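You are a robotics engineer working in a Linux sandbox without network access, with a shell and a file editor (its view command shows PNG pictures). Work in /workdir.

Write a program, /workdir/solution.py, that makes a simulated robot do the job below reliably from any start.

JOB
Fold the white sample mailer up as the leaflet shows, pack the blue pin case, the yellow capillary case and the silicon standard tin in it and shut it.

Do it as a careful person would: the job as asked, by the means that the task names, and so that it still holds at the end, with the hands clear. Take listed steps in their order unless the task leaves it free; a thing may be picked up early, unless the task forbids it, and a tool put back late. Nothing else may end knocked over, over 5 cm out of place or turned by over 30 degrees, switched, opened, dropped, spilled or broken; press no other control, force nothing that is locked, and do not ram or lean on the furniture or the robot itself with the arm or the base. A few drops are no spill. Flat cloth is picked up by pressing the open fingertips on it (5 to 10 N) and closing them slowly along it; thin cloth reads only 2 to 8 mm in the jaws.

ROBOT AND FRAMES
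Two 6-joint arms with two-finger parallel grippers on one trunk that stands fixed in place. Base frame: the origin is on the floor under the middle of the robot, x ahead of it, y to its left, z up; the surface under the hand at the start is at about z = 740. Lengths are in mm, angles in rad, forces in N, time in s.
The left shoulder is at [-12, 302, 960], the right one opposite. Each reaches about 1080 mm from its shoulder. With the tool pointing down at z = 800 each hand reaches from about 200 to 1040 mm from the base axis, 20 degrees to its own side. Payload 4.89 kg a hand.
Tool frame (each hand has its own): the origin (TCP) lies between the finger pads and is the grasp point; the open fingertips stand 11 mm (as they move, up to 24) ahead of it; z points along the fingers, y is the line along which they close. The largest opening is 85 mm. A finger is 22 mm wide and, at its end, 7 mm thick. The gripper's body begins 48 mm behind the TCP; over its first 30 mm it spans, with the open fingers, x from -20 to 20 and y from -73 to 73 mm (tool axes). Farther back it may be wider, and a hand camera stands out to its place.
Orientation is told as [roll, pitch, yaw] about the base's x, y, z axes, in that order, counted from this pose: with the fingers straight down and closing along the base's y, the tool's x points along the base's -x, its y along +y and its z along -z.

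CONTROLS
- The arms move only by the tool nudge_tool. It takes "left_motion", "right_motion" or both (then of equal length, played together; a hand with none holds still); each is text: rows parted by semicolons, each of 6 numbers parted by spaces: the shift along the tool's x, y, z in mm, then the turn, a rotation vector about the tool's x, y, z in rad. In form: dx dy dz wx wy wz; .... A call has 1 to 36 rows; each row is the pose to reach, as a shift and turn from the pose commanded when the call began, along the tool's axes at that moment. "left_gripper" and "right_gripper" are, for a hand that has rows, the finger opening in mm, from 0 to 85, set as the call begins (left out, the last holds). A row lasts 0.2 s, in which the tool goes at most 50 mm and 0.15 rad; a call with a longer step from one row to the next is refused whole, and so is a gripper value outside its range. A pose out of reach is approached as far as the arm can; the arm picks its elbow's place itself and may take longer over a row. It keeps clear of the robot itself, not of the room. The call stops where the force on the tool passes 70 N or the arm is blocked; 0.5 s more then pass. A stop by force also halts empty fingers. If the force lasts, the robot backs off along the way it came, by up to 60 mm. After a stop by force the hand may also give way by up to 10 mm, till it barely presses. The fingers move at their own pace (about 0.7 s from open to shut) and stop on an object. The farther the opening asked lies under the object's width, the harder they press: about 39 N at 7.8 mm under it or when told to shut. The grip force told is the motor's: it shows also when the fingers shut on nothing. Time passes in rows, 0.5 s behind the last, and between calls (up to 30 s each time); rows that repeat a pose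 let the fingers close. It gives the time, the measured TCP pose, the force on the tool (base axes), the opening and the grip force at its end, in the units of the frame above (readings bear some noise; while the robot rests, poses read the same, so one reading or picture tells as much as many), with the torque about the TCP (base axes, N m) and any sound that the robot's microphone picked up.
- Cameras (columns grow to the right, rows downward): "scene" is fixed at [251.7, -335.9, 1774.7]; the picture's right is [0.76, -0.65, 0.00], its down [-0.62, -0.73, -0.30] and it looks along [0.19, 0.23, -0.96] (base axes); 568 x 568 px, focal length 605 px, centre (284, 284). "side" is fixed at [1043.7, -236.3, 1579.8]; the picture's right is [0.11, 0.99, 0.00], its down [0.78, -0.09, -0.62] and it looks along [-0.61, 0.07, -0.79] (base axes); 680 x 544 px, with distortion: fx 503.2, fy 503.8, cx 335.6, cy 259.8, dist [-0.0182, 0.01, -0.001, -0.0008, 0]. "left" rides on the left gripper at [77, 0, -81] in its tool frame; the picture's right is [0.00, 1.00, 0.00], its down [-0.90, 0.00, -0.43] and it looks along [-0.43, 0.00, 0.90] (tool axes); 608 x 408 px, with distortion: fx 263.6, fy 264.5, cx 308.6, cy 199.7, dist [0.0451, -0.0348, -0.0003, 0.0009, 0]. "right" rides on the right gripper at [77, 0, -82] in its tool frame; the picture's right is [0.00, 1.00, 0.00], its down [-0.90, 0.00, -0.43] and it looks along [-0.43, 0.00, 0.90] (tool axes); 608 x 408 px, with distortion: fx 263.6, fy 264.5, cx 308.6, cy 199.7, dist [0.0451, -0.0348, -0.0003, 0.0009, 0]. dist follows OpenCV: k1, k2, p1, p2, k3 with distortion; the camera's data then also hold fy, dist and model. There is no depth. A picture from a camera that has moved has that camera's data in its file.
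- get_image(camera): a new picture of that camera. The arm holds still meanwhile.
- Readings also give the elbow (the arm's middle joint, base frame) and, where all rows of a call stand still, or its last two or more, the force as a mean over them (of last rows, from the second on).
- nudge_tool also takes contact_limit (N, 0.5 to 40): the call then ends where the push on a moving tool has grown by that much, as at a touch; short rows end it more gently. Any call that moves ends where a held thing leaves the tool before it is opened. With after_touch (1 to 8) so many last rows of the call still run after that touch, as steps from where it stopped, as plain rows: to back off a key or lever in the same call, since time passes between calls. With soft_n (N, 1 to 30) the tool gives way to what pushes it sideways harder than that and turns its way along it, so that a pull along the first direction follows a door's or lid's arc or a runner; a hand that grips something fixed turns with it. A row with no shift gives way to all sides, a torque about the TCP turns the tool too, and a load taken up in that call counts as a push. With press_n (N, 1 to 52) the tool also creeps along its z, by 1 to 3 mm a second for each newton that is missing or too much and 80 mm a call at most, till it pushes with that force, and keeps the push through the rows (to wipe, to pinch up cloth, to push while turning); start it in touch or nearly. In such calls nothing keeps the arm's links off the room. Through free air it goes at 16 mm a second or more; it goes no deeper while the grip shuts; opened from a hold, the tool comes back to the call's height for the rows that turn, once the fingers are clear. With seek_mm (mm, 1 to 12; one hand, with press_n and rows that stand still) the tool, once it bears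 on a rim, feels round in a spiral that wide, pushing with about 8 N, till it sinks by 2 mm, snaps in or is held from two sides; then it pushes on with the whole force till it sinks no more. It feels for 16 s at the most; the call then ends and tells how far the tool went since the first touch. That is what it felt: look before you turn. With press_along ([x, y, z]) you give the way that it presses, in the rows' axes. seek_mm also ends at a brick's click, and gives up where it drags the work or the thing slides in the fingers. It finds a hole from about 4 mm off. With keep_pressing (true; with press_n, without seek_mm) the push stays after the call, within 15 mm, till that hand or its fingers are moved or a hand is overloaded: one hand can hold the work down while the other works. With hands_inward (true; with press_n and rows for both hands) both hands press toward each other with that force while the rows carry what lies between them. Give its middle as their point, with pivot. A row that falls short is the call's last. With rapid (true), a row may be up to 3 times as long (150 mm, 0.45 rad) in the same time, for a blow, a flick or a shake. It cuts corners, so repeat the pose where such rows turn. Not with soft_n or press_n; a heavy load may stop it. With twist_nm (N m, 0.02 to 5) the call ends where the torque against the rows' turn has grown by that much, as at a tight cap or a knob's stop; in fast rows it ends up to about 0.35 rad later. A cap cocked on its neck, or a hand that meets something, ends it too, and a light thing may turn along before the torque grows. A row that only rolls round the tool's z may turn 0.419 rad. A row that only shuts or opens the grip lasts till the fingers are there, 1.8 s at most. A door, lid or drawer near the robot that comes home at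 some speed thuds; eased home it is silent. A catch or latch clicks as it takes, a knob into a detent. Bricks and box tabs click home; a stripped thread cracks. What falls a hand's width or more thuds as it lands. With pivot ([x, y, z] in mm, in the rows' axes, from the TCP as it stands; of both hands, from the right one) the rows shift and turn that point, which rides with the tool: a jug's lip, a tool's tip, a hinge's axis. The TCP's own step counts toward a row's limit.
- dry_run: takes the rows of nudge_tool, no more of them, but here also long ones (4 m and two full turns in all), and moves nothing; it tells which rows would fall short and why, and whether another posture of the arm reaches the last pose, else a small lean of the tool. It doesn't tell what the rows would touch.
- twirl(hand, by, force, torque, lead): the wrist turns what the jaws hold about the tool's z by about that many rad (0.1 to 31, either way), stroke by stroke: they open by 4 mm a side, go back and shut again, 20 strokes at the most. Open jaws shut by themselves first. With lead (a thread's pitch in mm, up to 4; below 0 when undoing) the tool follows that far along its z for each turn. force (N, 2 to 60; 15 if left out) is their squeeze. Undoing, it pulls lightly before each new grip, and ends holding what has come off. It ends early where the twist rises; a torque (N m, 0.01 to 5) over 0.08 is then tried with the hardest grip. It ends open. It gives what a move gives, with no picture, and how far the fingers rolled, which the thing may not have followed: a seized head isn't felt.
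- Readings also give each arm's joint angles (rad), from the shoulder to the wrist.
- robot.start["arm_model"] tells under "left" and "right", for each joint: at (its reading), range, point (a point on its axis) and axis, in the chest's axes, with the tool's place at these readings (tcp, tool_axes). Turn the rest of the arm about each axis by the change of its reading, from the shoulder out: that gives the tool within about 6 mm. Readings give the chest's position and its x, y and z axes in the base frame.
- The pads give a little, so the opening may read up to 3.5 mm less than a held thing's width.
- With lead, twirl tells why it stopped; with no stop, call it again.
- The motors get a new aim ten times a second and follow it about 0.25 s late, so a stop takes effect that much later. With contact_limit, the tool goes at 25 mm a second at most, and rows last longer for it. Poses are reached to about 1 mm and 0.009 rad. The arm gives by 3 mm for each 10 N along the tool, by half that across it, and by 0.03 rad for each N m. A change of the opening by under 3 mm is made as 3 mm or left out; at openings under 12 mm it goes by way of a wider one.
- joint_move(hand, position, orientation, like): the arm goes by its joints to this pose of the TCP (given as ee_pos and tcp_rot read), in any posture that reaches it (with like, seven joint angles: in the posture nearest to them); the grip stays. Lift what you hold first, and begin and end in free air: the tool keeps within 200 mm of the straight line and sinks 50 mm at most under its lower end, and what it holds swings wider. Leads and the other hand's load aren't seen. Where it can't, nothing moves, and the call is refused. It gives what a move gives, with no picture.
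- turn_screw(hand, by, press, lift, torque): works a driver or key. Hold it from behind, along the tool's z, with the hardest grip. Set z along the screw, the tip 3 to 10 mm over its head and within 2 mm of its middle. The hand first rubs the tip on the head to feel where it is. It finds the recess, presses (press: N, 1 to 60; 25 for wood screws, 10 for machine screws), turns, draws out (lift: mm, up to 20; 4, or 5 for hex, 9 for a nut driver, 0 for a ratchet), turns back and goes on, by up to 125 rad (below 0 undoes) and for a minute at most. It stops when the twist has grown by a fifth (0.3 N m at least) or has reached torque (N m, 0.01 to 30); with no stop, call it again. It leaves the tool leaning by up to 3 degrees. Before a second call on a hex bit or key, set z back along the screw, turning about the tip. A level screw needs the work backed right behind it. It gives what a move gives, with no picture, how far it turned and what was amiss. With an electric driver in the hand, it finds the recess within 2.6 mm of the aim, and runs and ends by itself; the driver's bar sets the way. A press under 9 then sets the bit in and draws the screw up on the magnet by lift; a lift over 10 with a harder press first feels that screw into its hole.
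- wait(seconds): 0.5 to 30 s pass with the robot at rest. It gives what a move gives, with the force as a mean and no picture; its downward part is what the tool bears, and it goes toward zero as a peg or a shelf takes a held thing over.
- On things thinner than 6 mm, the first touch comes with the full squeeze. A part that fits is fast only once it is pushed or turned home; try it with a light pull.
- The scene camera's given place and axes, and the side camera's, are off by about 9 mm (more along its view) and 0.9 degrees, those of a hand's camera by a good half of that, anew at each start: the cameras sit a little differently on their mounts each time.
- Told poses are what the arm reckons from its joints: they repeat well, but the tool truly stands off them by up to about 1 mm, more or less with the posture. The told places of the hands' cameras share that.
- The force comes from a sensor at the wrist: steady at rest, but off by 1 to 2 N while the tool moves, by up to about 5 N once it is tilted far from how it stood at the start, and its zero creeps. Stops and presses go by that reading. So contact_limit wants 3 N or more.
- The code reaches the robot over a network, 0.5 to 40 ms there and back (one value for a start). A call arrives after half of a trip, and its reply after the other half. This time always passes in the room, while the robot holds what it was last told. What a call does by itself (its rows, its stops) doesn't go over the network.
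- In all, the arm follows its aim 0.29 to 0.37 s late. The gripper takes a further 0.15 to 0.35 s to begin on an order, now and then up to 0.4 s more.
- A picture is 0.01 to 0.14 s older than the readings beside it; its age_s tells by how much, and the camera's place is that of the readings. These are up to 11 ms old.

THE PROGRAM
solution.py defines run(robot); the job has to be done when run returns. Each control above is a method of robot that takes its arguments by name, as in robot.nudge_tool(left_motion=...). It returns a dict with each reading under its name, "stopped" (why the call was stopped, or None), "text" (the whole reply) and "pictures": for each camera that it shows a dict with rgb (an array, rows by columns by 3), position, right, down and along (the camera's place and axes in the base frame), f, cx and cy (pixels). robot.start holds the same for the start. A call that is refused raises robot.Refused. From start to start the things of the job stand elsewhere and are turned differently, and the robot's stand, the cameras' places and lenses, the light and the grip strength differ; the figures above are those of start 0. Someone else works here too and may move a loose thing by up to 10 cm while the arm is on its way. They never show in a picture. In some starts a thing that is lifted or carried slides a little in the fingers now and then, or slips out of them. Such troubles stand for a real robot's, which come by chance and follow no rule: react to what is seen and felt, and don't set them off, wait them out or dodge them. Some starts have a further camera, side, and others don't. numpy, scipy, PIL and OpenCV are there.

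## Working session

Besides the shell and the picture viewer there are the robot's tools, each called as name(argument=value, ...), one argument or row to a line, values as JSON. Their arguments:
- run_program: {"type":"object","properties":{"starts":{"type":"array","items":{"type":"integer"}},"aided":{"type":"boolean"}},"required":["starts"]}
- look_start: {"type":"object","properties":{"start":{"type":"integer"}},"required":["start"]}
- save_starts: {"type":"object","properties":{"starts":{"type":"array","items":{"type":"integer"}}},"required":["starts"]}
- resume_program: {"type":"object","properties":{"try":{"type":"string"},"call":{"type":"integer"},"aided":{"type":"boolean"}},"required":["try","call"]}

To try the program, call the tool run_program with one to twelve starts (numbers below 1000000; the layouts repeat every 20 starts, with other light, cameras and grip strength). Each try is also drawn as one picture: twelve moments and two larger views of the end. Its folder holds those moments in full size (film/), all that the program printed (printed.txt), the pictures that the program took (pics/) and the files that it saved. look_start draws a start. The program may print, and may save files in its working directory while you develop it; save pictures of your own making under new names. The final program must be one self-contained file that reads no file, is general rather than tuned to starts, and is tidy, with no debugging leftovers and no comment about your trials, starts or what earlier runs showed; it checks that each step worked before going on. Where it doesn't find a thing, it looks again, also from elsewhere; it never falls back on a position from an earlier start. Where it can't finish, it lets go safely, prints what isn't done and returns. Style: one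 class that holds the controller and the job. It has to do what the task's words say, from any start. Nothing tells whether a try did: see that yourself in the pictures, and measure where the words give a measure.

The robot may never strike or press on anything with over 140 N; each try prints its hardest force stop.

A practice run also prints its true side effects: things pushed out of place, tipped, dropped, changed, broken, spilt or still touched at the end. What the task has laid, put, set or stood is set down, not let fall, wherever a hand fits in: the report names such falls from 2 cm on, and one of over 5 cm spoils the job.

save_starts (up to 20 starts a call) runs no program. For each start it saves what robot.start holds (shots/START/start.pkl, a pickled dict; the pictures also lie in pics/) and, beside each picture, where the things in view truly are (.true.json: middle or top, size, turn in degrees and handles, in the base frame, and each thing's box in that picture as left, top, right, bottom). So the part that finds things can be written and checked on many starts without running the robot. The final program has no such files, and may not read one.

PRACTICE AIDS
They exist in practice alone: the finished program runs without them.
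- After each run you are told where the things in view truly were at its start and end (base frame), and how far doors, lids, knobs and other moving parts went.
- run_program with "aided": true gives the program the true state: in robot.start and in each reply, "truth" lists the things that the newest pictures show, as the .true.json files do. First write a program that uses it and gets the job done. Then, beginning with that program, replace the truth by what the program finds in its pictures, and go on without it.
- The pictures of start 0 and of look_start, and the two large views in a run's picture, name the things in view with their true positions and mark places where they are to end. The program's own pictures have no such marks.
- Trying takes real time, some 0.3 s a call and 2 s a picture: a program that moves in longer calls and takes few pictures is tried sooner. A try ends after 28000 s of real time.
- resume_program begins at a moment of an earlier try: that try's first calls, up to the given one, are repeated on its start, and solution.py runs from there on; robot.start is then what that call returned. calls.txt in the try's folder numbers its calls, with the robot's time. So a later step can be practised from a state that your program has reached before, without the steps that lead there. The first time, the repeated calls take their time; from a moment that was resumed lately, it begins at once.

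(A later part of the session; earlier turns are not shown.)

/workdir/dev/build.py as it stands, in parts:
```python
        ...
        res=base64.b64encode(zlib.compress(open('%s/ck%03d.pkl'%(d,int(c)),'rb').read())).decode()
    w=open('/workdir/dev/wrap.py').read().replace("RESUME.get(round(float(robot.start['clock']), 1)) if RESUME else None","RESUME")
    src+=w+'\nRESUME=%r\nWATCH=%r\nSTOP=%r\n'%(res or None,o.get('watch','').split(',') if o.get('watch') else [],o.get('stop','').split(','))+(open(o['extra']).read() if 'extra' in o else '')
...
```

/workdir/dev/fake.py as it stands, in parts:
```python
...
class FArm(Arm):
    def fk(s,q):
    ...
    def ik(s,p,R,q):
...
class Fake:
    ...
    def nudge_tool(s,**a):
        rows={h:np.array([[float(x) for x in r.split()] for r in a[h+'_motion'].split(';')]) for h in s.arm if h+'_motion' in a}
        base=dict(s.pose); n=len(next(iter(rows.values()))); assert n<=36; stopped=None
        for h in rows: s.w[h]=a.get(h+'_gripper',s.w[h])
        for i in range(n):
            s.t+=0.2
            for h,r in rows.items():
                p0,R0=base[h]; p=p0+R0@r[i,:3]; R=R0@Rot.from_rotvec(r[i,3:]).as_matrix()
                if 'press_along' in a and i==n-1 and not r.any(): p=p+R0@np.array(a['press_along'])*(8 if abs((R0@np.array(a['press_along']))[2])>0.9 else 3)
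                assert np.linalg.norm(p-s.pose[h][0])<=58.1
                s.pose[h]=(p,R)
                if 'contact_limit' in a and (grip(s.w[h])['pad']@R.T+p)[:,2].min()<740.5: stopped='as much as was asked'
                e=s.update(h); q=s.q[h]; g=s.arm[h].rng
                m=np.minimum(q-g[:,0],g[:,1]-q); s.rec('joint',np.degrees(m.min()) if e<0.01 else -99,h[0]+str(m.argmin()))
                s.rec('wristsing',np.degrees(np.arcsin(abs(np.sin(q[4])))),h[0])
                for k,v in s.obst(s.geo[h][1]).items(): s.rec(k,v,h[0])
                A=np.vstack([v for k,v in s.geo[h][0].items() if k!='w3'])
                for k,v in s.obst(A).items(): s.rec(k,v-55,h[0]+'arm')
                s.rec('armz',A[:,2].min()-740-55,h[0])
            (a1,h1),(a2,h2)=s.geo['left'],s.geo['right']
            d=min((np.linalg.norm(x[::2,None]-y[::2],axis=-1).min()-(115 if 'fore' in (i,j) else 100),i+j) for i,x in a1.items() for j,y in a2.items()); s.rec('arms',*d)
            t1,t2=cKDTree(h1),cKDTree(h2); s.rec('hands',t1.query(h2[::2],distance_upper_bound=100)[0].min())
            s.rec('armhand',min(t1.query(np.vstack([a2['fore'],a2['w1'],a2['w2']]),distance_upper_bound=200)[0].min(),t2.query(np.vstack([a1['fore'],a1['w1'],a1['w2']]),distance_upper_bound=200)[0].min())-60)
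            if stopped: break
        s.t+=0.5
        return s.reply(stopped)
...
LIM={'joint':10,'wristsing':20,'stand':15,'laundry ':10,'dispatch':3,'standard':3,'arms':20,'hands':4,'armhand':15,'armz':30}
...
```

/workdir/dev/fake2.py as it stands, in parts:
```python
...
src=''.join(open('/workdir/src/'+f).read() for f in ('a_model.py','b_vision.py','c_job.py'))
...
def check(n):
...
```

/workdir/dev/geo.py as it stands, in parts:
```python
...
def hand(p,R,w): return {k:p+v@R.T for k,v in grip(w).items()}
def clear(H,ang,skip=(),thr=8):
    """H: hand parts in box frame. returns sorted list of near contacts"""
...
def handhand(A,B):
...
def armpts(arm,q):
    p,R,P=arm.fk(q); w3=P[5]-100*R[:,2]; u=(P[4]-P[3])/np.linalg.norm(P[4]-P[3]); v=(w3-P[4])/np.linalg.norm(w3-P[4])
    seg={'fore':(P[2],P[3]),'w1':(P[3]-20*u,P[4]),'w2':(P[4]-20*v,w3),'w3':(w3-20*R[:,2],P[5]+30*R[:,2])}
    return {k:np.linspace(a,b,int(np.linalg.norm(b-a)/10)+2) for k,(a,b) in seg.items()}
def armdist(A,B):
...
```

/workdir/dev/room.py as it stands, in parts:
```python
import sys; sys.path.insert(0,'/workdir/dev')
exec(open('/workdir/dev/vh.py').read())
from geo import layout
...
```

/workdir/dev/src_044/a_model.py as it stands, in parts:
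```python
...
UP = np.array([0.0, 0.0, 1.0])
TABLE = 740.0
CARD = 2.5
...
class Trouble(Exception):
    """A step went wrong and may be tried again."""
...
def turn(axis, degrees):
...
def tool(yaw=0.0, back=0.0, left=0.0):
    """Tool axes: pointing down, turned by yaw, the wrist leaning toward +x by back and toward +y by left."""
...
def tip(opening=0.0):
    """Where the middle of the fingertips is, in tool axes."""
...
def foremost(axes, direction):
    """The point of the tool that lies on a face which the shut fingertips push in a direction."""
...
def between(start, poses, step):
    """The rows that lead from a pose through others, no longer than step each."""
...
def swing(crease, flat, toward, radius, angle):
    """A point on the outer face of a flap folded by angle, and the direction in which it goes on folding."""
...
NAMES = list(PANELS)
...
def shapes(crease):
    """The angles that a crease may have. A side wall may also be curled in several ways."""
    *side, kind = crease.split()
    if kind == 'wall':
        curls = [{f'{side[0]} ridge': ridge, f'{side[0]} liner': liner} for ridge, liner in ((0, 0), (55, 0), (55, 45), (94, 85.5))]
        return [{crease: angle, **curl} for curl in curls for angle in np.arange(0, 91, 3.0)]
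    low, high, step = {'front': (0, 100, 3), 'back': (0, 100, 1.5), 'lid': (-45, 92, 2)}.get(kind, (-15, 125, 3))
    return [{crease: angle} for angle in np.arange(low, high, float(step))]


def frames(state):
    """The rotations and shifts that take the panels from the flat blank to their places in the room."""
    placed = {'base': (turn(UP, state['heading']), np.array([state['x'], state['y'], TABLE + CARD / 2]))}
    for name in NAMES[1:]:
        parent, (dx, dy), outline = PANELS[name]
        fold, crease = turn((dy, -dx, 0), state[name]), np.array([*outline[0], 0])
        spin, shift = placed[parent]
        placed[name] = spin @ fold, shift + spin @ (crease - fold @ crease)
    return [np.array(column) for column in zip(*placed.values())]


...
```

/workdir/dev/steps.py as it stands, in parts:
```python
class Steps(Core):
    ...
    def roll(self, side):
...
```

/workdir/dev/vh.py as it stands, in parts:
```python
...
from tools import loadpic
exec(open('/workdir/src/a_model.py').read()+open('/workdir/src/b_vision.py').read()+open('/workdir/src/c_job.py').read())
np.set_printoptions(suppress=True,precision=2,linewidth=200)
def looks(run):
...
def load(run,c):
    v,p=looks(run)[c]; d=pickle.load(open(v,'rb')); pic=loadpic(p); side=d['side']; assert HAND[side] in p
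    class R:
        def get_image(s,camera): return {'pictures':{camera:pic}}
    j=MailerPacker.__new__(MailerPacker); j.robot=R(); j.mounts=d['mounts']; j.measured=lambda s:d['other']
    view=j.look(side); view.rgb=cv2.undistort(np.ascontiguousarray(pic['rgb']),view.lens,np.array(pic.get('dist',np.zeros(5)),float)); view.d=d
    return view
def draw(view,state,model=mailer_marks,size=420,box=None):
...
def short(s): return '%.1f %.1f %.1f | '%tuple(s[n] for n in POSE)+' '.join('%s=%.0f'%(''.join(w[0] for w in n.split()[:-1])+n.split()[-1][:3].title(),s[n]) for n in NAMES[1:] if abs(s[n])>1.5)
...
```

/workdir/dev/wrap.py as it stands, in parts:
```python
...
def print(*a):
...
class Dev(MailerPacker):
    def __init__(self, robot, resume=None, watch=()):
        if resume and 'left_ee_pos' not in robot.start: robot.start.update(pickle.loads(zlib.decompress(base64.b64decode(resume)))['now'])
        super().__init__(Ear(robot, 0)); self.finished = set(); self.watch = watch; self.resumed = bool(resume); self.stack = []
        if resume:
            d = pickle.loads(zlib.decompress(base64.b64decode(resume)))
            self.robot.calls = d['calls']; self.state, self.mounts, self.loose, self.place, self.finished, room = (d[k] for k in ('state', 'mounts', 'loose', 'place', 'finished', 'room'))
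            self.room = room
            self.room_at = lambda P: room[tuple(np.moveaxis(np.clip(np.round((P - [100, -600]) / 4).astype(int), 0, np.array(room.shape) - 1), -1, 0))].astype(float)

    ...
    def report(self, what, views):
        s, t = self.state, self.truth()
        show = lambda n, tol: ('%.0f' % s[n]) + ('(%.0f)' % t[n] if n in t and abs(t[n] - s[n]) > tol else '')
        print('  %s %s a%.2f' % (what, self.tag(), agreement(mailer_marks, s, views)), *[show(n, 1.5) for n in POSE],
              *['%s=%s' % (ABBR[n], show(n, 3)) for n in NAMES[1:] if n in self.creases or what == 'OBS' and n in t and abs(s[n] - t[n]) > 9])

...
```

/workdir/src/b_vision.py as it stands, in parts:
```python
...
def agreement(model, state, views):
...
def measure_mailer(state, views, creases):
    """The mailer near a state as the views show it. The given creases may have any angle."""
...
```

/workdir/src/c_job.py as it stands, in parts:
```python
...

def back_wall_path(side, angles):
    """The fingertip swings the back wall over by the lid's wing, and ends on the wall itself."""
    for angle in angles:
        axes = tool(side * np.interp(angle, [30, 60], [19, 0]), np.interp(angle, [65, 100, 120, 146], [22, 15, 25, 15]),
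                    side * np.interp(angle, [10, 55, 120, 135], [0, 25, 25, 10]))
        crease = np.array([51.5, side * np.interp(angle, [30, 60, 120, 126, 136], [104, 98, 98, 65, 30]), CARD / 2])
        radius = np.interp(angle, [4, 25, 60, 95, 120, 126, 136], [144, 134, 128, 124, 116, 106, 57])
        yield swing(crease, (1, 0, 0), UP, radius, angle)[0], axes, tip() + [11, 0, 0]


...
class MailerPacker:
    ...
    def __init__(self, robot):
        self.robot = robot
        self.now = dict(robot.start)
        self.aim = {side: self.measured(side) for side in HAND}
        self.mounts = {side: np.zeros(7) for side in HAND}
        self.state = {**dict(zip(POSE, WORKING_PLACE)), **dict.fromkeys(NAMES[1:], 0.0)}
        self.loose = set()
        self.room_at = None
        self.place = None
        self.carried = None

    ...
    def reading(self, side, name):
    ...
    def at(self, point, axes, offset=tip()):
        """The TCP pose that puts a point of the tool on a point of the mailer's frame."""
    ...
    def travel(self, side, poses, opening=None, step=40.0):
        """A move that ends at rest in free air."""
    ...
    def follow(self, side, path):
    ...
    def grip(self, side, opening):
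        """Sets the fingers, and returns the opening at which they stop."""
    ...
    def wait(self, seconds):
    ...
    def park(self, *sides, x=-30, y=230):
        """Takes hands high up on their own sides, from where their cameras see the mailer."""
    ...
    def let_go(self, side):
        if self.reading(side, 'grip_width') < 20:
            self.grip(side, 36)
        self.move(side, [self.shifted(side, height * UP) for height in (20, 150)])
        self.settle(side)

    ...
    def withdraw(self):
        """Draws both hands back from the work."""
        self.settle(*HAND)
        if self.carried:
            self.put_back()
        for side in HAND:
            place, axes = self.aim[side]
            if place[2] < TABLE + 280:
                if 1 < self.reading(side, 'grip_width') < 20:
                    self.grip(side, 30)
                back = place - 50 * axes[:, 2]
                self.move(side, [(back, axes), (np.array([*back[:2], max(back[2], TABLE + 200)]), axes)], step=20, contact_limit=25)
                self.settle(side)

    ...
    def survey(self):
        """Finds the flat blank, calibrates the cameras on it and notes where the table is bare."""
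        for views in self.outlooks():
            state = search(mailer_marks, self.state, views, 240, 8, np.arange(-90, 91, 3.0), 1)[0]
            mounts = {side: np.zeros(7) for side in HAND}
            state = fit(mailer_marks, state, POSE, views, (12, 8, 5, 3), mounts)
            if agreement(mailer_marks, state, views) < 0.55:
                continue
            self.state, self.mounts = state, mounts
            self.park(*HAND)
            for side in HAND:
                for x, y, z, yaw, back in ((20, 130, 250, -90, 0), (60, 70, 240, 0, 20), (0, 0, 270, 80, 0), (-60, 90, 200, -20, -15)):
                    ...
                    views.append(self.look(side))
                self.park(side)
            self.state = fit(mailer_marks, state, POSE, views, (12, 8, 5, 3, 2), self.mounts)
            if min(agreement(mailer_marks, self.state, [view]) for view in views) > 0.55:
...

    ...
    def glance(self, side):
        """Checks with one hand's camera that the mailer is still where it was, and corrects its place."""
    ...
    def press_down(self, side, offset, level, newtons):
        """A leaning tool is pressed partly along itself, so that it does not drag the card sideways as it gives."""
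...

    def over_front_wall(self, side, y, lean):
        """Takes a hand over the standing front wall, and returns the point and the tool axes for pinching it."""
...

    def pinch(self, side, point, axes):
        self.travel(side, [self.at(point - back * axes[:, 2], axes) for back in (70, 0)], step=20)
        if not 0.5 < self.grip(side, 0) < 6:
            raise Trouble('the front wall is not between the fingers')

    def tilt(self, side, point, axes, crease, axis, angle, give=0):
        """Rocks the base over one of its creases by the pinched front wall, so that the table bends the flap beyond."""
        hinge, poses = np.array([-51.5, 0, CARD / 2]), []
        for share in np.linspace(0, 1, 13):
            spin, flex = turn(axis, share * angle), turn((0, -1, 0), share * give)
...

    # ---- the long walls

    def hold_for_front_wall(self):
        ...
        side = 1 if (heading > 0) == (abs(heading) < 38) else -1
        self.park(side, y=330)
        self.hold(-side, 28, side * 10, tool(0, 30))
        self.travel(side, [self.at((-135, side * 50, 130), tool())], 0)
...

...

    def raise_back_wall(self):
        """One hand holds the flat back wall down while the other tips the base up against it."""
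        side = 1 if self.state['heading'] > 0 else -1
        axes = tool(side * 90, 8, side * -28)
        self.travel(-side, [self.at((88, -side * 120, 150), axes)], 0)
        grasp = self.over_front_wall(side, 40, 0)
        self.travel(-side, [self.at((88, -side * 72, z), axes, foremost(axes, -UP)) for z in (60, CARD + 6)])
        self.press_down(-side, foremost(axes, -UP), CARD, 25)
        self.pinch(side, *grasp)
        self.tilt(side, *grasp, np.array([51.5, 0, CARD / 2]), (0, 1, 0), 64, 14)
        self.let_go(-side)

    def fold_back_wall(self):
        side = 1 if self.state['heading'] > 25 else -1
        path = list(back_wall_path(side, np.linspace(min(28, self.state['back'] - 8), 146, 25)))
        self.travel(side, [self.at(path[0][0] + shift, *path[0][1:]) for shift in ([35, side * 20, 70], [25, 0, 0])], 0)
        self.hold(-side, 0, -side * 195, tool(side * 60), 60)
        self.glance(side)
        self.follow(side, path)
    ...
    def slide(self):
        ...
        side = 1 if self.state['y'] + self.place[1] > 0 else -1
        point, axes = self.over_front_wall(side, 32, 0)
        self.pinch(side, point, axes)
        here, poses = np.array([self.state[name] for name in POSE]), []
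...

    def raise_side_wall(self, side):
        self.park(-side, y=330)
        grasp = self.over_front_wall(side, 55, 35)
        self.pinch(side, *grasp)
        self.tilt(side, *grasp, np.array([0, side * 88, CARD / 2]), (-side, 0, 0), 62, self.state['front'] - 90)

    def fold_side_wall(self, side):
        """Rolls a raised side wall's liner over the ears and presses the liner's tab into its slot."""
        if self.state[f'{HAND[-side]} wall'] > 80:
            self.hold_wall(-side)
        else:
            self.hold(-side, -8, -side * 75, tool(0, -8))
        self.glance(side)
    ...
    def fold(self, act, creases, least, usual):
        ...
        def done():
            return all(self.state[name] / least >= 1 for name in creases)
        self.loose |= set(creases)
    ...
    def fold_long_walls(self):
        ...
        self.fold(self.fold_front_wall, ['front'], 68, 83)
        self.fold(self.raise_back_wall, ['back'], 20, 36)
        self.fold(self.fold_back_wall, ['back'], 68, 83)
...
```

run_program(
  starts=[13,16],
  aided=true,
)

```text
start 13: the program ran to its end; ended at 261 s after 114 calls; force stops 0; side effects: none; picture: runs/045_start13/film.png
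truly, at the start (base frame, mm): white sample mailer middle [406.0, 83.0, 741.0], turned -140.0 degrees; blue pin case middle [484.0, -327.0, 756.0], turned 114.0 degrees; white sample mailer inside top [409.0, 80.0, 743.0], turned -140.0 degrees; yellow capillary case middle [557.0, -295.0, 756.0], turned 114.0 degrees; silicon standard tin middle [498.0, 331.0, 756.0], turned -151.0 degrees; dispatch board middle [525.0, -309.0, 744.0], turned 114.0 degrees; blue lab t-shirt middle [777.0, 339.0, 788.0], its own corners (two of the hem, then the upper outer ends) [[769.0, 433.0, 748.0], [796.0, 328.0, 746.0], [648.0, 418.0, 756.0], [837.0, 408.0, 745.0]], the middle of its top edge [745.0, 228.0, 748.0], 12% lying open; white sample mailer left inner wall middle [557.0, 209.0, 741.0], turned to -0.0 degrees (shut 90.0, open 0.0); laundry basket middle [755.0, 330.0, 785.0], turned -180.0 degrees; mailer leaflet middle [773.0, -28.0, 873.0], turned -95.0 degrees; lint-free cloth middle [617.0, -598.0, 851.0], its own corners [[712.0, -662.0, 851.0], [681.0, -508.0, 852.0], [526.0, -536.0, 853.0], [557.0, -690.0, 851.0]], 100% lying open; white sample mailer left wall top middle [529.0, 185.0, 741.0], turned to -0.0 degrees (shut 90.0, open 0.0); sponge middle [810.0, -600.0, 866.0]; standards board middle [494.0, 340.0, 744.0], turned -151.0 degrees; white sample mailer left outer wall middle [500.0, 161.0, 741.0], turned to -0.0 degrees (shut 90.0, open 0.0); white sample mailer tuck flap middle [566.0, -109.0, 741.0], turned to -0.0 degrees (shut 90.0, open 0.0)
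truly, at the end (base frame, mm): white sample mailer middle [405.0, 85.0, 742.0], turned -140.0 degrees; blue pin case middle [484.0, -327.0, 756.0], turned 114.0 degrees; white sample mailer inside top [407.0, 82.0, 743.0], turned -140.0 degrees; yellow capillary case middle [557.0, -295.0, 756.0], turned 114.0 degrees; silicon standard tin middle [498.0, 331.0, 756.0], turned -151.0 degrees; white sample mailer left front ear middle [451.0, 198.0, 774.0], turned to -4.8 degrees (shut 90.0, open 0.0); white sample mailer right lid wing middle [434.0, -110.0, 742.0], turned to 0.0 degrees (shut 90.0, open 0.0); white sample mailer right back ear middle [376.0, -48.0, 742.0], turned to 0.0 degrees (shut 90.0, open 0.0); standards board middle [494.0, 340.0, 744.0], turned -151.0 degrees; white sample mailer front wall middle [370.0, 128.0, 775.0], turned to 84.0 degrees (shut 90.0, open 0.0); white sample mailer right wall top middle [282.0, -17.0, 742.0], turned to -0.0 degrees (shut 90.0, open 0.0); white sample mailer right inner wall middle [254.0, -40.0, 742.0], turned to -0.0 degrees (shut 90.0, open 0.0); white sample mailer right outer wall middle [311.0, 7.0, 742.0], turned to 0.0 degrees (shut 90.0, open 0.0); white sample mailer lid middle [513.0, -45.0, 742.0], turned to -0.0 degrees (shut 90.0, open 0.0); white sample mailer right front ear middle [286.0, 60.0, 774.0], turned to -4.8 degrees (shut 90.0, open 0.0); white sample mailer back wall middle [460.0, 20.0, 742.0], turned to 0.0 degrees (shut 90.0, open 0.0)
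truly, parts that move: white sample mailer left inner wall turns from 90 (shut) to 0 (open) degrees: -0 at the start, -0 to -0 on the way, -0 at the end; white sample mailer left wall top turns from 90 (shut) to 0 (open) degrees: -0 at the start, -0 to -0 on the way, -0 at the end; white sample mailer left outer wall turns from 90 (shut) to 0 (open) degrees: -0 at the start, -0 to -0 on the way, 0 at the end; white sample mailer tuck flap turns from 90 (shut) to 0 (open) degrees: -0 at the start, -0 to -0 on the way, 0 at the end; white sample mailer left front ear turns from 90 (shut) to 0 (open) degrees: -0 at the start, -16.6 to -0 on the way, -4.8 at the end; white sample mailer front wall turns from 90 (shut) to 0 (open) degrees: 0 at the start, 0 to 142.5 on the way, 84 at the end; white sample mailer right lid wing turns from 90 (shut) to 0 (open) degrees: 0 at the start, 0 to 0 on the way, 0 at the end; white sample mailer right back ear turns from 90 (shut) to 0 (open) degrees: 0 at the start, 0 to 0 on the way, 0 at the end

start 16: the program ran to its end; ended at 331 s after 159 calls; force stops 0; side effects: none; picture: runs/045_start16/film.png
truly, at the start (base frame, mm): white sample mailer middle [403.0, 65.0, 741.0], turned -72.0 degrees; blue pin case middle [416.0, -244.0, 756.0], turned 11.0 degrees; white sample mailer inside top [407.0, 67.0, 743.0], turned -72.0 degrees; yellow capillary case middle [431.0, -322.0, 756.0], turned 11.0 degrees; silicon standard tin middle [504.0, 306.0, 756.0], turned -80.0 degrees; white sample mailer lid middle [565.0, 117.0, 741.0], turned to -0.0 degrees (shut 90.0, open 0.0); lint-free cloth middle [617.0, -548.0, 851.0], its own corners [[712.0, -612.0, 851.0], [681.0, -458.0, 852.0],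 [526.0, -486.0, 853.0], [557.0, -640.0, 851.0]], 100% lying open; white sample mailer left lid wing middle [533.0, 214.0, 741.0], turned to 0.0 degrees (shut 90.0, open 0.0); sponge middle [810.0, -550.0, 866.0]; white sample mailer back wall middle [485.0, 91.0, 741.0], turned to -0.0 degrees (shut 90.0, open 0.0); white sample mailer left back ear middle [450.0, 194.0, 741.0], turned to 0.0 degrees (shut 90.0, open 0.0); white sample mailer tuck flap middle [641.0, 141.0, 741.0], turned to -0.0 degrees (shut 90.0, open 0.0); white sample mailer right lid wing middle [595.0, 20.0, 741.0], turned to 0.0 degrees (shut 90.0, open 0.0); standards board middle [494.0, 304.0, 744.0], turned -80.0 degrees; white sample mailer right back ear middle [516.0, -12.0, 741.0], turned to 0.0 degrees (shut 90.0, open 0.0); white sample mailer left outer wall middle [366.0, 182.0, 741.0], turned to -0.0 degrees (shut 90.0, open 0.0)
truly, at the end (base frame, mm): white sample mailer middle [402.0, 60.0, 751.0], turned -71.0 degrees; blue pin case middle [416.0, -244.0, 756.0], turned 11.0 degrees; white sample mailer inside top [406.0, 61.0, 752.0], turned -71.0 degrees; yellow capillary case middle [431.0, -322.0, 756.0], turned 11.0 degrees; silicon standard tin middle [504.0, 306.0, 756.0], turned -80.0 degrees; white sample mailer right front ear middle [391.0, -58.0, 793.0], turned to -0.7 degrees (shut 90.0, open 0.0); white sample mailer left front ear middle [322.0, 146.0, 793.0], turned to -0.6 degrees (shut 90.0, open 0.0); white sample mailer left inner wall middle [339.0, 246.0, 752.0], turned to -0.0 degrees (shut 90.0, open 0.0); white sample mailer left wall top middle [351.0, 211.0, 752.0], turned to -0.0 degrees (shut 90.0, open 0.0); white sample mailer right inner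 wall middle [466.0, -126.0, 753.0], turned to -0.0 degrees (shut 90.0, open 0.0); white sample mailer right wall top middle [454.0, -91.0, 752.0], turned to -0.0 degrees (shut 90.0, open 0.0); white sample mailer left outer wall middle [363.0, 176.0, 752.0], turned to 0.3 degrees (shut 90.0, open 0.0); white sample mailer right outer wall middle [442.0, -56.0, 752.0], turned to 0.9 degrees (shut 90.0, open 0.0); standards board middle [494.0, 304.0, 744.0], turned -80.0 degrees; dispatch board middle [425.0, -288.0, 744.0], turned 11.0 degrees; white sample mailer front wall middle [357.0, 45.0, 795.0], turned to 84.1 degrees (shut 90.0, open 0.0)
truly, parts that move: white sample mailer lid turns from 90 (shut) to 0 (open) degrees: -0 at the start, -0 to 1.2 on the way, 0.2 at the end; white sample mailer left lid wing turns from 90 (shut) to 0 (open) degrees: 0 at the start, 0 to 0 on the way, 0 at the end; white sample mailer back wall turns from 90 (shut) to 0 (open) degrees: -0 at the start, -0 to 69 on the way, 10.7 at the end; white sample mailer left back ear turns from 90 (shut) to 0 (open) degrees: 0 at the start, 0 to 0 on the way, 0 at the end; white sample mailer tuck flap turns from 90 (shut) to 0 (open) degrees: -0 at the start, -0 to -0 on the way, -0 at the end; white sample mailer right lid wing turns from 90 (shut) to 0 (open) degrees: 0 at the start, 0 to 1.4 on the way, 1.3 at the end; white sample mailer right back ear turns from 90 (shut) to 0 (open) degrees: 0 at the start, 0 to 1.4 on the way, 1.4 at the end; white sample mailer left outer wall turns from 90 (shut) to 0 (open) degrees: -0 at the start, -0 to 0.4 on the way, 0.3 at the end
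```

```bash
cd /workdir; for r in 045_start13 045_start16; do echo "## $r"; awk '/== raise_back/{c++} c>=1 && c<=2' runs/$r/log.txt | cut -c1-200 | head -32; done
```

```text
## 045_start13
== raise_back_wall c60 t114
  glr c63 t122 a0.81 404 86 -50
     > c64 left hand out of reach, approached as far as the arm can: row 5 (row 5: the arm would meet the other arm; short by 27.0 mm and 0.0 rad)
Trying again: the left hand did not get to its place.
     withdraw l c65 F [ 1. -0.  0.] tip [ 93.  95. 179.] w0 
     withdraw r c66 F [-0.  0.  0.] tip [-74. -40. 219.] w36 
  OBS c69 t139 a0.77 404 87(85) -50 Fro=83 Bac=-0
== raise_back_wall c69 t139
  glr c72 t148 a0.79 404 86 -50
     > c73 left hand out of reach, approached as far as the arm can: row 4 (row 4: the arm would meet the other arm; short by 4.0 mm and 0.0 rad)
Trying again: the left hand did not get to its place.
     withdraw l c74 F [ 1. -1.  0.] tip [ 94.  96. 179.] w0 
     withdraw r c75 F [-1.  0.  0.] tip [-75. -41. 219.] w36 
  OBS c78 t163 a0.77 404 87(85) -50 Fro=83 Bac=-0
## 045_start16
== raise_back_wall c60 t110
  gll c63 t117 a0.77 401 66 17
     press_down r c65 F [-6. -6. 24.] tip [ 88. -71.   8.] w0 
     pinch l c67 F [0. 1. 0.] tip [-59.  40.  41.] w36 Fro=84 x=401 y=65 heading=17
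     pinch l c69 F [ 5. -1. -0.] tip [-57.  39.  40.] w3 Fro=82 x=401 y=65 heading=18
     tilt l c71 F [-3. -4. -4.] tip [ 31.  40. 123.] w3 Fro=71 Bac=61 x=427 y=74 heading=17
     tilt l c74 F [ 5. -1.  1.] tip [-57.  39.  41.] w3 Fro=82 x=400 y=65 heading=18
     let_go r c77 F [-2. -0. 13.] tip [ 88. -69.   4.] w38 
  OBS c81 t152 a0.66 399(401) 65 18 Fro=95 Bac=0
== raise_back_wall c81 t152
  gll c84 t160 a0.64 399(401) 65 18
     press_down r c86 F [-6. -9. 26.] tip [ 88. -71.   7.] w0 
     pinch l c88 F [-1. -0.  0.] tip [-51.  40.  41.] w36 Fro=80 Bac=9 x=401 y=65 heading=18
     pinch l c90 F [ 6. -3.  0.] tip [-48.  39.  40.] w3 Fro=86 Bac=9 x=400 y=64 heading=19
     tilt l c92 F [ -2. -10. -10.] tip [ 37.  39. 116.] w3 Fro=73 Bac=69 x=432 y=76 heading=18
     tilt l c95 F [ 4. -0.  0.] tip [-48.  40.  42.] w3 Fro=85 Bac=10 x=399 y=66 heading=19
     let_go r c98 F [-4. -4. 16.] tip [ 87. -70.   5.] w38 
     > c99 stopped in row 3 (right hand): the held thing left the tool; the commanded pose is now the measured one
  OBS c103 t193 a0.60 399(401) 65 19 Fro=81 Bac=-0
```

```bash
cd /workdir; cat > /tmp/cal.py <<'EOF'
import sys; sys.path.insert(0,'/workdir/dev')
import fake; fake.LIM['arms']=70; fake.LIM['armhand']=60
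import fake2
print(fake2.check(13)); print(fake2.check(19)[:400])
EOF
python3 /tmp/cal.py | cut -c1-900
cat > /tmp/clr.py <<'EOF'
import sys; sys.path.insert(0,'/workdir/dev')
import geo
from geo import *
exec(open('src/a_model.py').read()+open('src/b_vision.py').read()+open('src/c_job.py').read())
H=lambda p,ax,off=tip(),w=0: hand(np.array(p,float)-ax@off,ax,w)
wall=83; point=swing(np.array([-52.75,40,1.25]),(-1,0,0),UP,38,wall)[0]; axes=turn((0,1,0),wall-90)@tool(-90); hinge=np.array([-51.5,0,1.25]); crease=np.array([51.5,0,1.25])
for x,y,b,l,yaw in ((88,-72,8,28,90),(95,-75,20,28,90),(92,-105,15,30,90),(92,-105,20,25,90),(92,-105,25,15,90),(92,-72,30,20,90),(92,-105,10,35,90),(92,-105,20,25,120)):
    axh=tool(yaw,b,-l); Hh=H((x,y,2.5),axh,foremost(axh,-UP)); o=[]
    for sh in (.8,1):
        spin,flex=turn((0,1,0),84*sh),turn((0,-1,0),36*sh); Hp=H(crease+spin@(hinge+flex@(point-hinge)-crease),spin@flex@axes,w=2)
        Hl={k:(v-crease)@spin+crease for k,v in Hh.items()}
        o+=['hands %.0f'%handhand(Hh,Hp),[(float(c[0]),*c[1:]) for c in clear(Hl,dict(front=83-36*sh,back=84*sh),thr=30) if c[2] not in ('table','back','beR','lid','wingR')][:2]]
    print((x,y,b,l,yaw),*o,[(float(c[0]),*c[1:]) for c in clear(Hh,{}) if c[1]!='pad'][:1])
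EOF
python3 /tmp/clr.py
```

```text
13(406 83 -50) t=586 slide[440 -10   0] back_wall laundry  4 l@133 | slide armhand 46 @151 | ears -1 arms 52 w3w3@170 | ears 1 arms 52 w3w3@206 | side_wall -1 arms 50 w3w3@268 | side_wall -1 armhand 46 @294 | side_wall 1 arms 57 w3w3@339 | side_wall 1 armhand 54 @339 | shut_lid arms 69 w3w3@582 | shut_lid armhand 59 @582
19(366 82 -27) t=578 slide[440  70   0] raise_front_wall arms 43 w2w3@26 | raise_front_wall armhand 36 @29 | front_wall arms 45 w2fore@46 | front_wall hands 3 @49 | front_wall armhand 34 @60 | ears -1 arms 52 w3w3@165 | ears 1 arms 52 w3w3@201 | side_wall -1 arms 50 w3w3@263 | side_wall -1 armhand 46 @289 | side_wall 1 arms 57 w3w3@333 | side_wall 1 armhand 54 @333 | pack blue joint 9 r2@426 | shu
(88, -72, 8, 28, 90) hands 78 [(18.7, 'link', 'outR'), (20.4, 'link', 'feR')] hands 76 [(-1.2, 'link', 'outR'), (-0.7, 'body', 'feR')] [(6.3, 'link', 'back')]
(95, -75, 20, 28, 90) hands 81 [] hands 76 [(14.2, 'link', 'feR'), (19.8, 'link', 'outR')] [(5.1, 'link', 'beR')]
(92, -105, 15, 30, 90) hands 109 [] hands 108 [(8.1, 'link', 'inR'), (8.1, 'link', 'topR')] [(5.5, 'link', 'beR')]
(92, -105, 20, 25, 90) hands 100 [] hands 96 [(11.7, 'link', 'feR'), (17.8, 'link', 'outR')] [(5.2, 'link', 'beR')]
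(92, -105, 25, 15, 90) hands 85 [] hands 74 [(16.8, 'link', 'feR'), (29.2, 'link', 'outR')] [(4.9, 'link', 'beR')]
(92, -72, 30, 20, 90) hands 77 [] hands 57 [(22.2, 'link', 'feR'), (22.9, 'link', 'front')] [(4.1, 'link', 'back')]
(92, -105, 10, 35, 90) hands 120 [(22.3, 'link', 'inR'), (22.4, 'link', 'topR')] hands 118 [(-0.8, 'link', 'inR'), (0.1, 'link', 'topR')] [(5.7, 'link', 'beR')]
(92, -105, 20, 25, 120) hands 100 [] hands 94 [(7.2, 'body', 'feR'), (18.5, 'link', 'topR')] [(6.4, 'link', 'beR')]
```

```bash
cd /workdir; cat > /tmp/cal.py <<'EOF'
import sys; sys.path.insert(0,'/workdir/dev')
from fake import *
exec(open('src/a_model.py').read()+open('src/b_vision.py').read()+open('src/c_job.py').read())
np.set_printoptions(suppress=True,precision=0,linewidth=200)
f=Fake(13); o=np.array([404,86,740.]); R=turn(UP,-50)
def go(h,p,ax):
    a=f.arm[h]; q=a.q0.copy(); p0,R0,_=a.fk(q)
    for P,A in between((p0,R0),[(o+R@(np.array(p)-ax@tip()),R@ax)],30): q,e=a.ik(P,A,q)
    print(h,np.degrees(q),e); print(a.fk(q)[2].ravel()); return a,q
L=go('left',(90,100,125),tool(-90,8,28)); Rr=go('right',(-68,-40,169),turn((0,1,0),-7)@tool(90))
print(armdist(armpts(*L),armpts(*Rr)))
EOF
python3 /tmp/cal.py
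```

```text
left [  14.   30.   89.   96.   72. -130.] 2.472132830956152e-06
[  60.  420.  960.   27.  286.  960.  263.  363. 1329.  596.  281. 1138.  565.  158. 1138.  611.  115. 1011.]
right [ 53.  20.  97. 116.  97.  13.] 4.015719768878063e-06
[  60. -420.  960.  -51. -338.  960.  143. -297. 1358.  351.  -19. 1176.  249.   57. 1176.  317.  128. 1074.]
(np.float64(218.79325952774664), 'fore', 'w3')
```

```bash
cd /workdir; python3 -c "
import cv2,glob
f=sorted(glob.glob('runs/045_start13/film/*.png')); print(f)
ims=[cv2.imread(x) for x in f[5:8]]; import numpy as np
cv2.imwrite('/tmp/s.png',np.hstack([cv2.resize(i,None,fx=360/i.shape[0],fy=360/i.shape[0]) for i in ims]))"
```

```text
['runs/045_start13/film/00_0s.png', 'runs/045_start13/film/01_20s.png', 'runs/045_start13/film/02_38s.png', 'runs/045_start13/film/03_51s.png', 'runs/045_start13/film/04_69s.png', 'runs/045_start13/film/05_90s.png', 'runs/045_start13/film/06_111s.png', 'runs/045_start13/film/07_139s.png', 'runs/045_start13/film/08_170s.png', 'runs/045_start13/film/09_194s.png', 'runs/045_start13/film/10_232s.png', 'runs/045_start13/film/11_261s.png']
```

View /tmp/s.png

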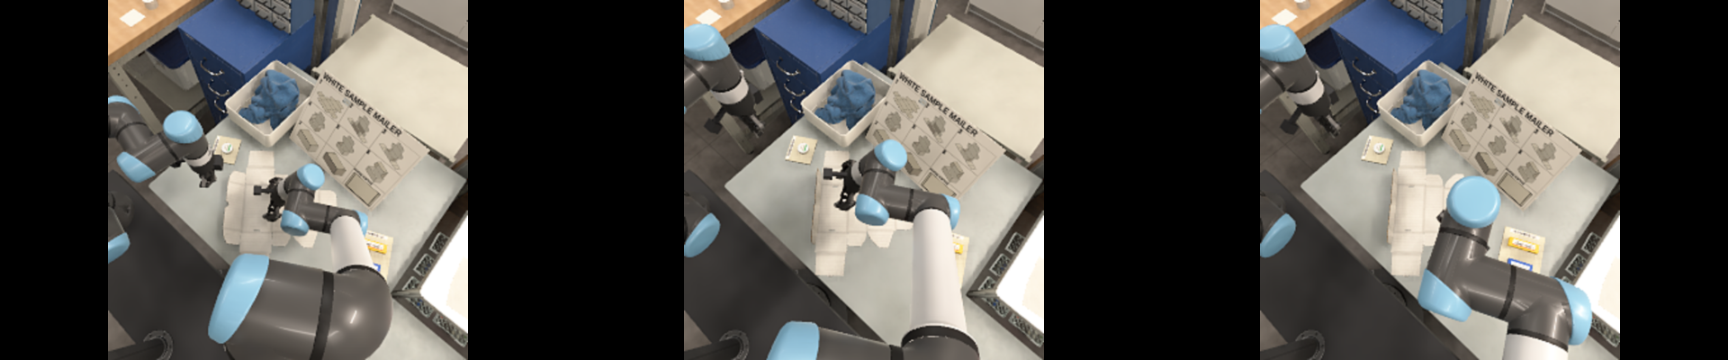

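```bash
cd /workdir; python3 - <<'EOF'
p='dev/geo.py'; s=open(p).read()
s=s.replace("seg={'fore':(P[2],P[3]),","e=P[2]+(P[1]-P[0]); seg={'upper':(P[1],e),'elbow':(e,P[2]),'fore':(P[2],P[3]),")
open(p,'w').write(s)
p='dev/fake.py'; s=open(p).read()
s=s.replace("(115 if 'fore' in (i,j) else 100)","(135 if {'upper','elbow'}&{i,j} else 115 if 'fore' in (i,j) else 100)")
open(p,'w').write(s)
EOF
sed -i 's/(90,100,125)/(88,72,35)/' /tmp/cal.py; python3 /tmp/cal.py | tail -1
```

```text
(np.float64(134.7288477604569), 'upper', 'w3')
```

```bash
cd /workdir; python3 - <<'EOF'
def rep(a,b,n=1):
    global s
    assert s.count(a)>=1,a
    s=s.replace(a,b)
def cut(a,b,new):
    global s
    i=s.index(a); j=s.index(b,i); s=s[:i]+new+s[j:]
p='/workdir/src/c_job.py'; s=open(p).read()
rep('''def back_wall_path(side, angles):''','''def pinch_pose(side, y, lean, wall, pitch=0.0, roll=0.0):
    """A pinch on the front wall, with the base tipped onto the back wall by pitch or onto a side wall by roll."""
    point = swing(np.array([-52.75, side * y, CARD / 2]), (-1, 0, 0), UP, 38, wall)[0]
    spin, corner = turn((-side * roll, pitch, 0), 1), np.array([51.5, side * 88, CARD / 2])
    return corner + spin @ (point - corner), spin @ turn((0, 1, 0), wall - 90) @ turn((side, 0, 0), lean) @ tool(side * -90)


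def back_wall_path(side, angles):''')
cut("    def over_front_wall","    # ---- the long walls",'''    def pinch(self, side, point, axes):
        """Takes the standing front wall between the fingers."""
        self.travel(side, [self.at(point + [-10, 0, 130], axes)], 36)
        self.glance(side)
        self.travel(side, [self.at(point - back * axes[:, 2], axes) for back in (70, 0)], step=20)
        if not 0.8 < self.grip(side, 0) < 6:
            raise Trouble('the front wall is not between the fingers')

''')
cut("    def raise_back_wall","    def fold_back_wall",'''    def raise_back_wall(self):
        """One hand holds the flat back wall down while the other tips the base up against it."""
        def tipping(first, last):
            return [pinch_pose(side, 40, 0, wall - 0.43 * (pitch - start), pitch) for pitch in np.linspace(first, last, 12)]
        side, wall, start = 1 if self.state['heading'] < 0 else -1, self.state['front'], self.state['tipped']
        self.pinch(side, *pinch_pose(side, 40, 0, wall, start))
        axes = tool(side * 90, 26, side * -22)
        self.travel(-side, [self.at((94, -side * y, z), axes, foremost(axes, -UP)) for y, z in ((130, 170), (74, 70), (74, 9))], 0)
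        self.press_down(-side, foremost(axes, -UP), CARD, 25)
        self.follow(side, tipping(start, 84))
        self.wait(5)
        self.follow(side, tipping(84, 42))
        self.let_go(-side)
        self.follow(side, tipping(42, start) + [pinch_pose(side, 40, 0, angle) for angle in (85, 97, 97, 85)])
        self.let_go(side)
        self.state['tipped'] = 0.0

''')
rep('''        point, axes = self.over_front_wall(side, 32, 0)
''','''        point, axes = pinch_pose(side, 32, 0, self.state['front'])
''')
cut("    def raise_side_wall","    def fold_side_wall(",'''    def raise_side_wall(self, side):
        """Rocks the mailer over a side wall's crease, so that the table bends that wall up."""
        wall = self.state['front']
        way = [pinch_pose(side, 55, 35, wall + share * (90 - wall), roll=share * 62) for share in np.linspace(0, 1, 13)]
        self.park(-side, y=330)
        self.pinch(side, *way[0])
        self.follow(side, way)
        self.wait(5)
        self.follow(side, way[::-1])
        self.let_go(side)

''')
rep("        if self.reading(side, 'grip_width') < 20:\n            self.grip(side, 36)","        if 0.8 < self.reading(side, 'grip_width') < 20:\n            self.grip(side, 36)")
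rep("if 1 < self.reading(side, 'grip_width') < 20:","if 0.8 < self.reading(side, 'grip_width') < 20:")
rep("**dict.fromkeys(NAMES[1:], 0.0)}","**dict.fromkeys(NAMES[1:] + ['tipped'], 0.0)}")
rep("return all(self.state[name] / least >= 1 for name in creases)","return not self.state['tipped'] and all(self.state[name] / least >= 1 for name in creases)")
rep("['back'], 20, 36)","['back'], 20, 40)")
open(p,'w').write(s)
p='/workdir/src/a_model.py'; s=open(p).read()
rep('''    """The angles that a crease may have. A side wall may also be curled in several ways."""
    *side, kind = crease.split()
''','''    """The angles that a crease may have. A side wall may also be curled, and the mailer may rest tipped on its back wall."""
    *side, kind = crease.split()
    if kind == 'back':
        return ([{'back': angle, 'tipped': 0.0} for angle in np.arange(0, 100, 1.5)]
                + [{'back': angle, 'tipped': angle} for angle in np.arange(6, 50, 3.0)])
''')
rep("{'front': (0, 100, 3), 'back': (0, 100, 1.5), 'lid'","{'front': (0, 100, 3), 'lid'")
rep('''    placed = {'base': (turn(UP, state['heading']), np.array([state['x'], state['y'], TABLE + CARD / 2]))}
''','''    spin, pitch, crease = turn(UP, state['heading']), turn((0, 1, 0), state['tipped']), np.array([51.5, 0, 0])
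    placed = {'base': (spin @ pitch, [state['x'], state['y'], TABLE + CARD / 2] + spin @ (crease - pitch @ crease))}
''')
open(p,'w').write(s)
p='/workdir/dev/wrap.py'; s=open(p).read()
rep("            self.room = room\n","            self.room = room; self.state.setdefault('tipped', 0.0)\n")
rep("abs(s[n] - t[n]) > 9])","abs(s[n] - t[n]) > 9], 'TIPPED %.0f' % s['tipped'] if s['tipped'] else '')")
open(p,'w').write(s)
p='/workdir/dev/vh.py'; s=open(p).read()
rep("view.d=d\n","view.d=d; d['state'].setdefault('tipped',0.)\n")
open(p,'w').write(s)
EOF
cat > /tmp/t.py <<'EOF'
exec(open('/workdir/dev/vh.py').read())
L=looks('045_start16'); print(list(L))
for c in (80,102):
    V=[load('045_start16',k) for k in (c,c+1)]; s=measure_mailer(V[0].d['state'],V,['front','back']); print(short(s),s['tipped'],agreement(mailer_marks,s,V))
EOF
python3 /tmp/t.py;  python3 dev/fake2.py 2>&1 | cut -c1-420
```

```text
[2, 3, 6, 8, 10, 12, 15, 17, 19, 21, 25, 29, 43, 44, 47, 51, 59, 60, 63, 80, 81, 84, 102, 103, 106, 116, 117, 120, 130, 131, 134, 144, 145, 148, 158, 159]
399.3 64.3 18.2 | Fro=80 Bac=9 9.0 0.7673844677906272
398.4 64.1 18.9 | Fro=85 Bac=18 18.0 0.8161837608099768
0(463 -155 -32) t=588 slide[440   0   0] front_wall hands 3 @53 | raise_back_wall joint -99 l2@85
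1(427 -56 11) t=582 slide[440   0   0] 
2(476 -45 16) t=585 slide[430   0   0] 
3(375 -70 1) t=582 slide[440   0   0] 
4(388 11 -8) t=580 slide[440   0   0] front_wall hands 3 @50 | pack blue joint 5 r2@427
5(476 -92 0) t=583 slide[440   0   0] front_wall hands 3 @50
6(375 -4 4) t=582 slide[410  10  -3] 
7(360 -43 14) t=580 slide[400 -30   6] 
8(379 -33 -7) t=580 slide[440   0   0] front_wall hands 3 @49 | pack yell joint 9 r2@459
9(478 29 7) t=580 slide[440   0   0] 
10(415 96 17) t=583 slide[430  20   0] 
11(372 21 4) t=582 slide[440   0   0] pack blue joint 6 r2@428
12(466 17 0) t=583 slide[440  20   0] front_wall hands 3 @49
13(406 83 -50) t=587 slide[440 -10   0] back_wall laundry  4 l@113
14(479 -8 2) t=582 slide[440   0   0] 
15(376 8 32) t=585 slide[440  20   0] front_wall arms 11 w3elbow@62 | pack blue stand 2 r@431
16(403 65 18) t=583 slide[420 -10   0] 
17(441 76 -23) t=582 slide[440  10   0] raise_front_wall arms 20 elboww3@29 | front_wall arms -2 elboww3@61 | front_wall hands 3 @50
18(441 -66 -29) t=587 slide[440   0   0] front_wall hands 3 @51
19(366 82 -27) t=581 slide[440  70   0] raise_front_wall arms 11 upperw3@10 | front_wall arms -7 upperw3@60 | front_wall hands 3 @49 | pack blue joint 9 r2@429
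```

```bash
cd /workdir; python3 - <<'EOF'
p='/workdir/src/c_job.py'; s=open(p).read()
assert s.count("        self.park(side)\n        self.let_go(-side)")==2
s=s.replace("        self.park(side)\n        self.let_go(-side)","        self.park(side, y=330)\n        self.let_go(-side)")
open(p,'w').write(s)
EOF
cat > /tmp/alt.py <<'EOF'
import sys; sys.path.insert(0,'/workdir/dev')
import fake2, fake
from multiprocessing import Pool
fake.LIM['arms']=40; fake.LIM['joint']=15
base=fake2.src.replace("('fold the ears in', self.fold_all_ears), ('lock the side walls', self.fold_side_walls),","][:2]; _=[")
def go(a):
    n,sd=a; fake2.src=base.replace("1 if self.state['heading'] < 0 else -1",str(sd)); r=fake2.check(n)
    return r.split(' t=')[0], sd, [x.split('_wall ')[1] for x in r.split(') t=')[1][4:].split(' | ') if 'raise_back' in x], [x for x in r.split(' | ') if 'front_wall arms' in x] if sd>0 else ''
with Pool(2) as p:
    for r in p.imap(go,[(n,s) for n in range(20) for s in (1,-1)]):
        if r[2] or r[3]: print(*r)
EOF
python3 /tmp/alt.py
```

```text
0(463 -155 -32) 1 ['joint -99 l2@86'] []
13(406 83 -50) -1 ['arms 10 upperw3@101'] 
15(376 8 32) 1 [] ['15(376 8 32) t=139  raise_front_wall arms 29 w3upper@12', 'front_wall arms 29 w3elbow@63']
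17(441 76 -23) 1 [] ['17(441 76 -23) t=137  raise_front_wall arms 23 upperw3@11', 'front_wall arms 15 elboww3@61']
18(441 -66 -29) 1 [] ['18(441 -66 -29) t=139  raise_front_wall arms 38 elboww3@12', 'front_wall arms 38 elboww3@46']
19(366 82 -27) 1 [] ['19(366 82 -27) t=136  raise_front_wall arms 11 upperw3@10', 'front_wall arms 11 upperw3@61']
```

```bash
cd /workdir; sed -i "s/1 if self.state\['heading'\] < 0 else -1, self.state\['front'\]/1 if self.state['y'] > 2 * self.state['heading'] else -1, self.state['front']/; s/self.park(side, y=330)/self.park(side, y=380)/" src/c_job.py; python3 dev/fake2.py 2>&1 | cut -d' ' -f1,4- | sed 's/front_wall hands 3 @[0-9]*//' | grep -E '@' ; python3 dev/build.py dev watch=raise_back_wall,raise_side_wall stop=open_lid
```

```text
4(388 t=582 slide[440   0   0]  | pack blue joint 5 r2@429
8(379 t=583 slide[440   0   0]  | pack yell joint 9 r2@461
11(372 t=584 slide[440   0   0] pack blue joint 6 r2@430
13(406 t=588 slide[440 -10   0] back_wall laundry  4 l@114
15(376 t=587 slide[440  20   0] pack blue stand 2 r@433
19(366 t=583 slide[440  70   0] raise_front_wall arms 11 upperw3@11 | front_wall arms 11 upperw3@45 |  | pack blue joint 9 r2@431
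built 1313
```

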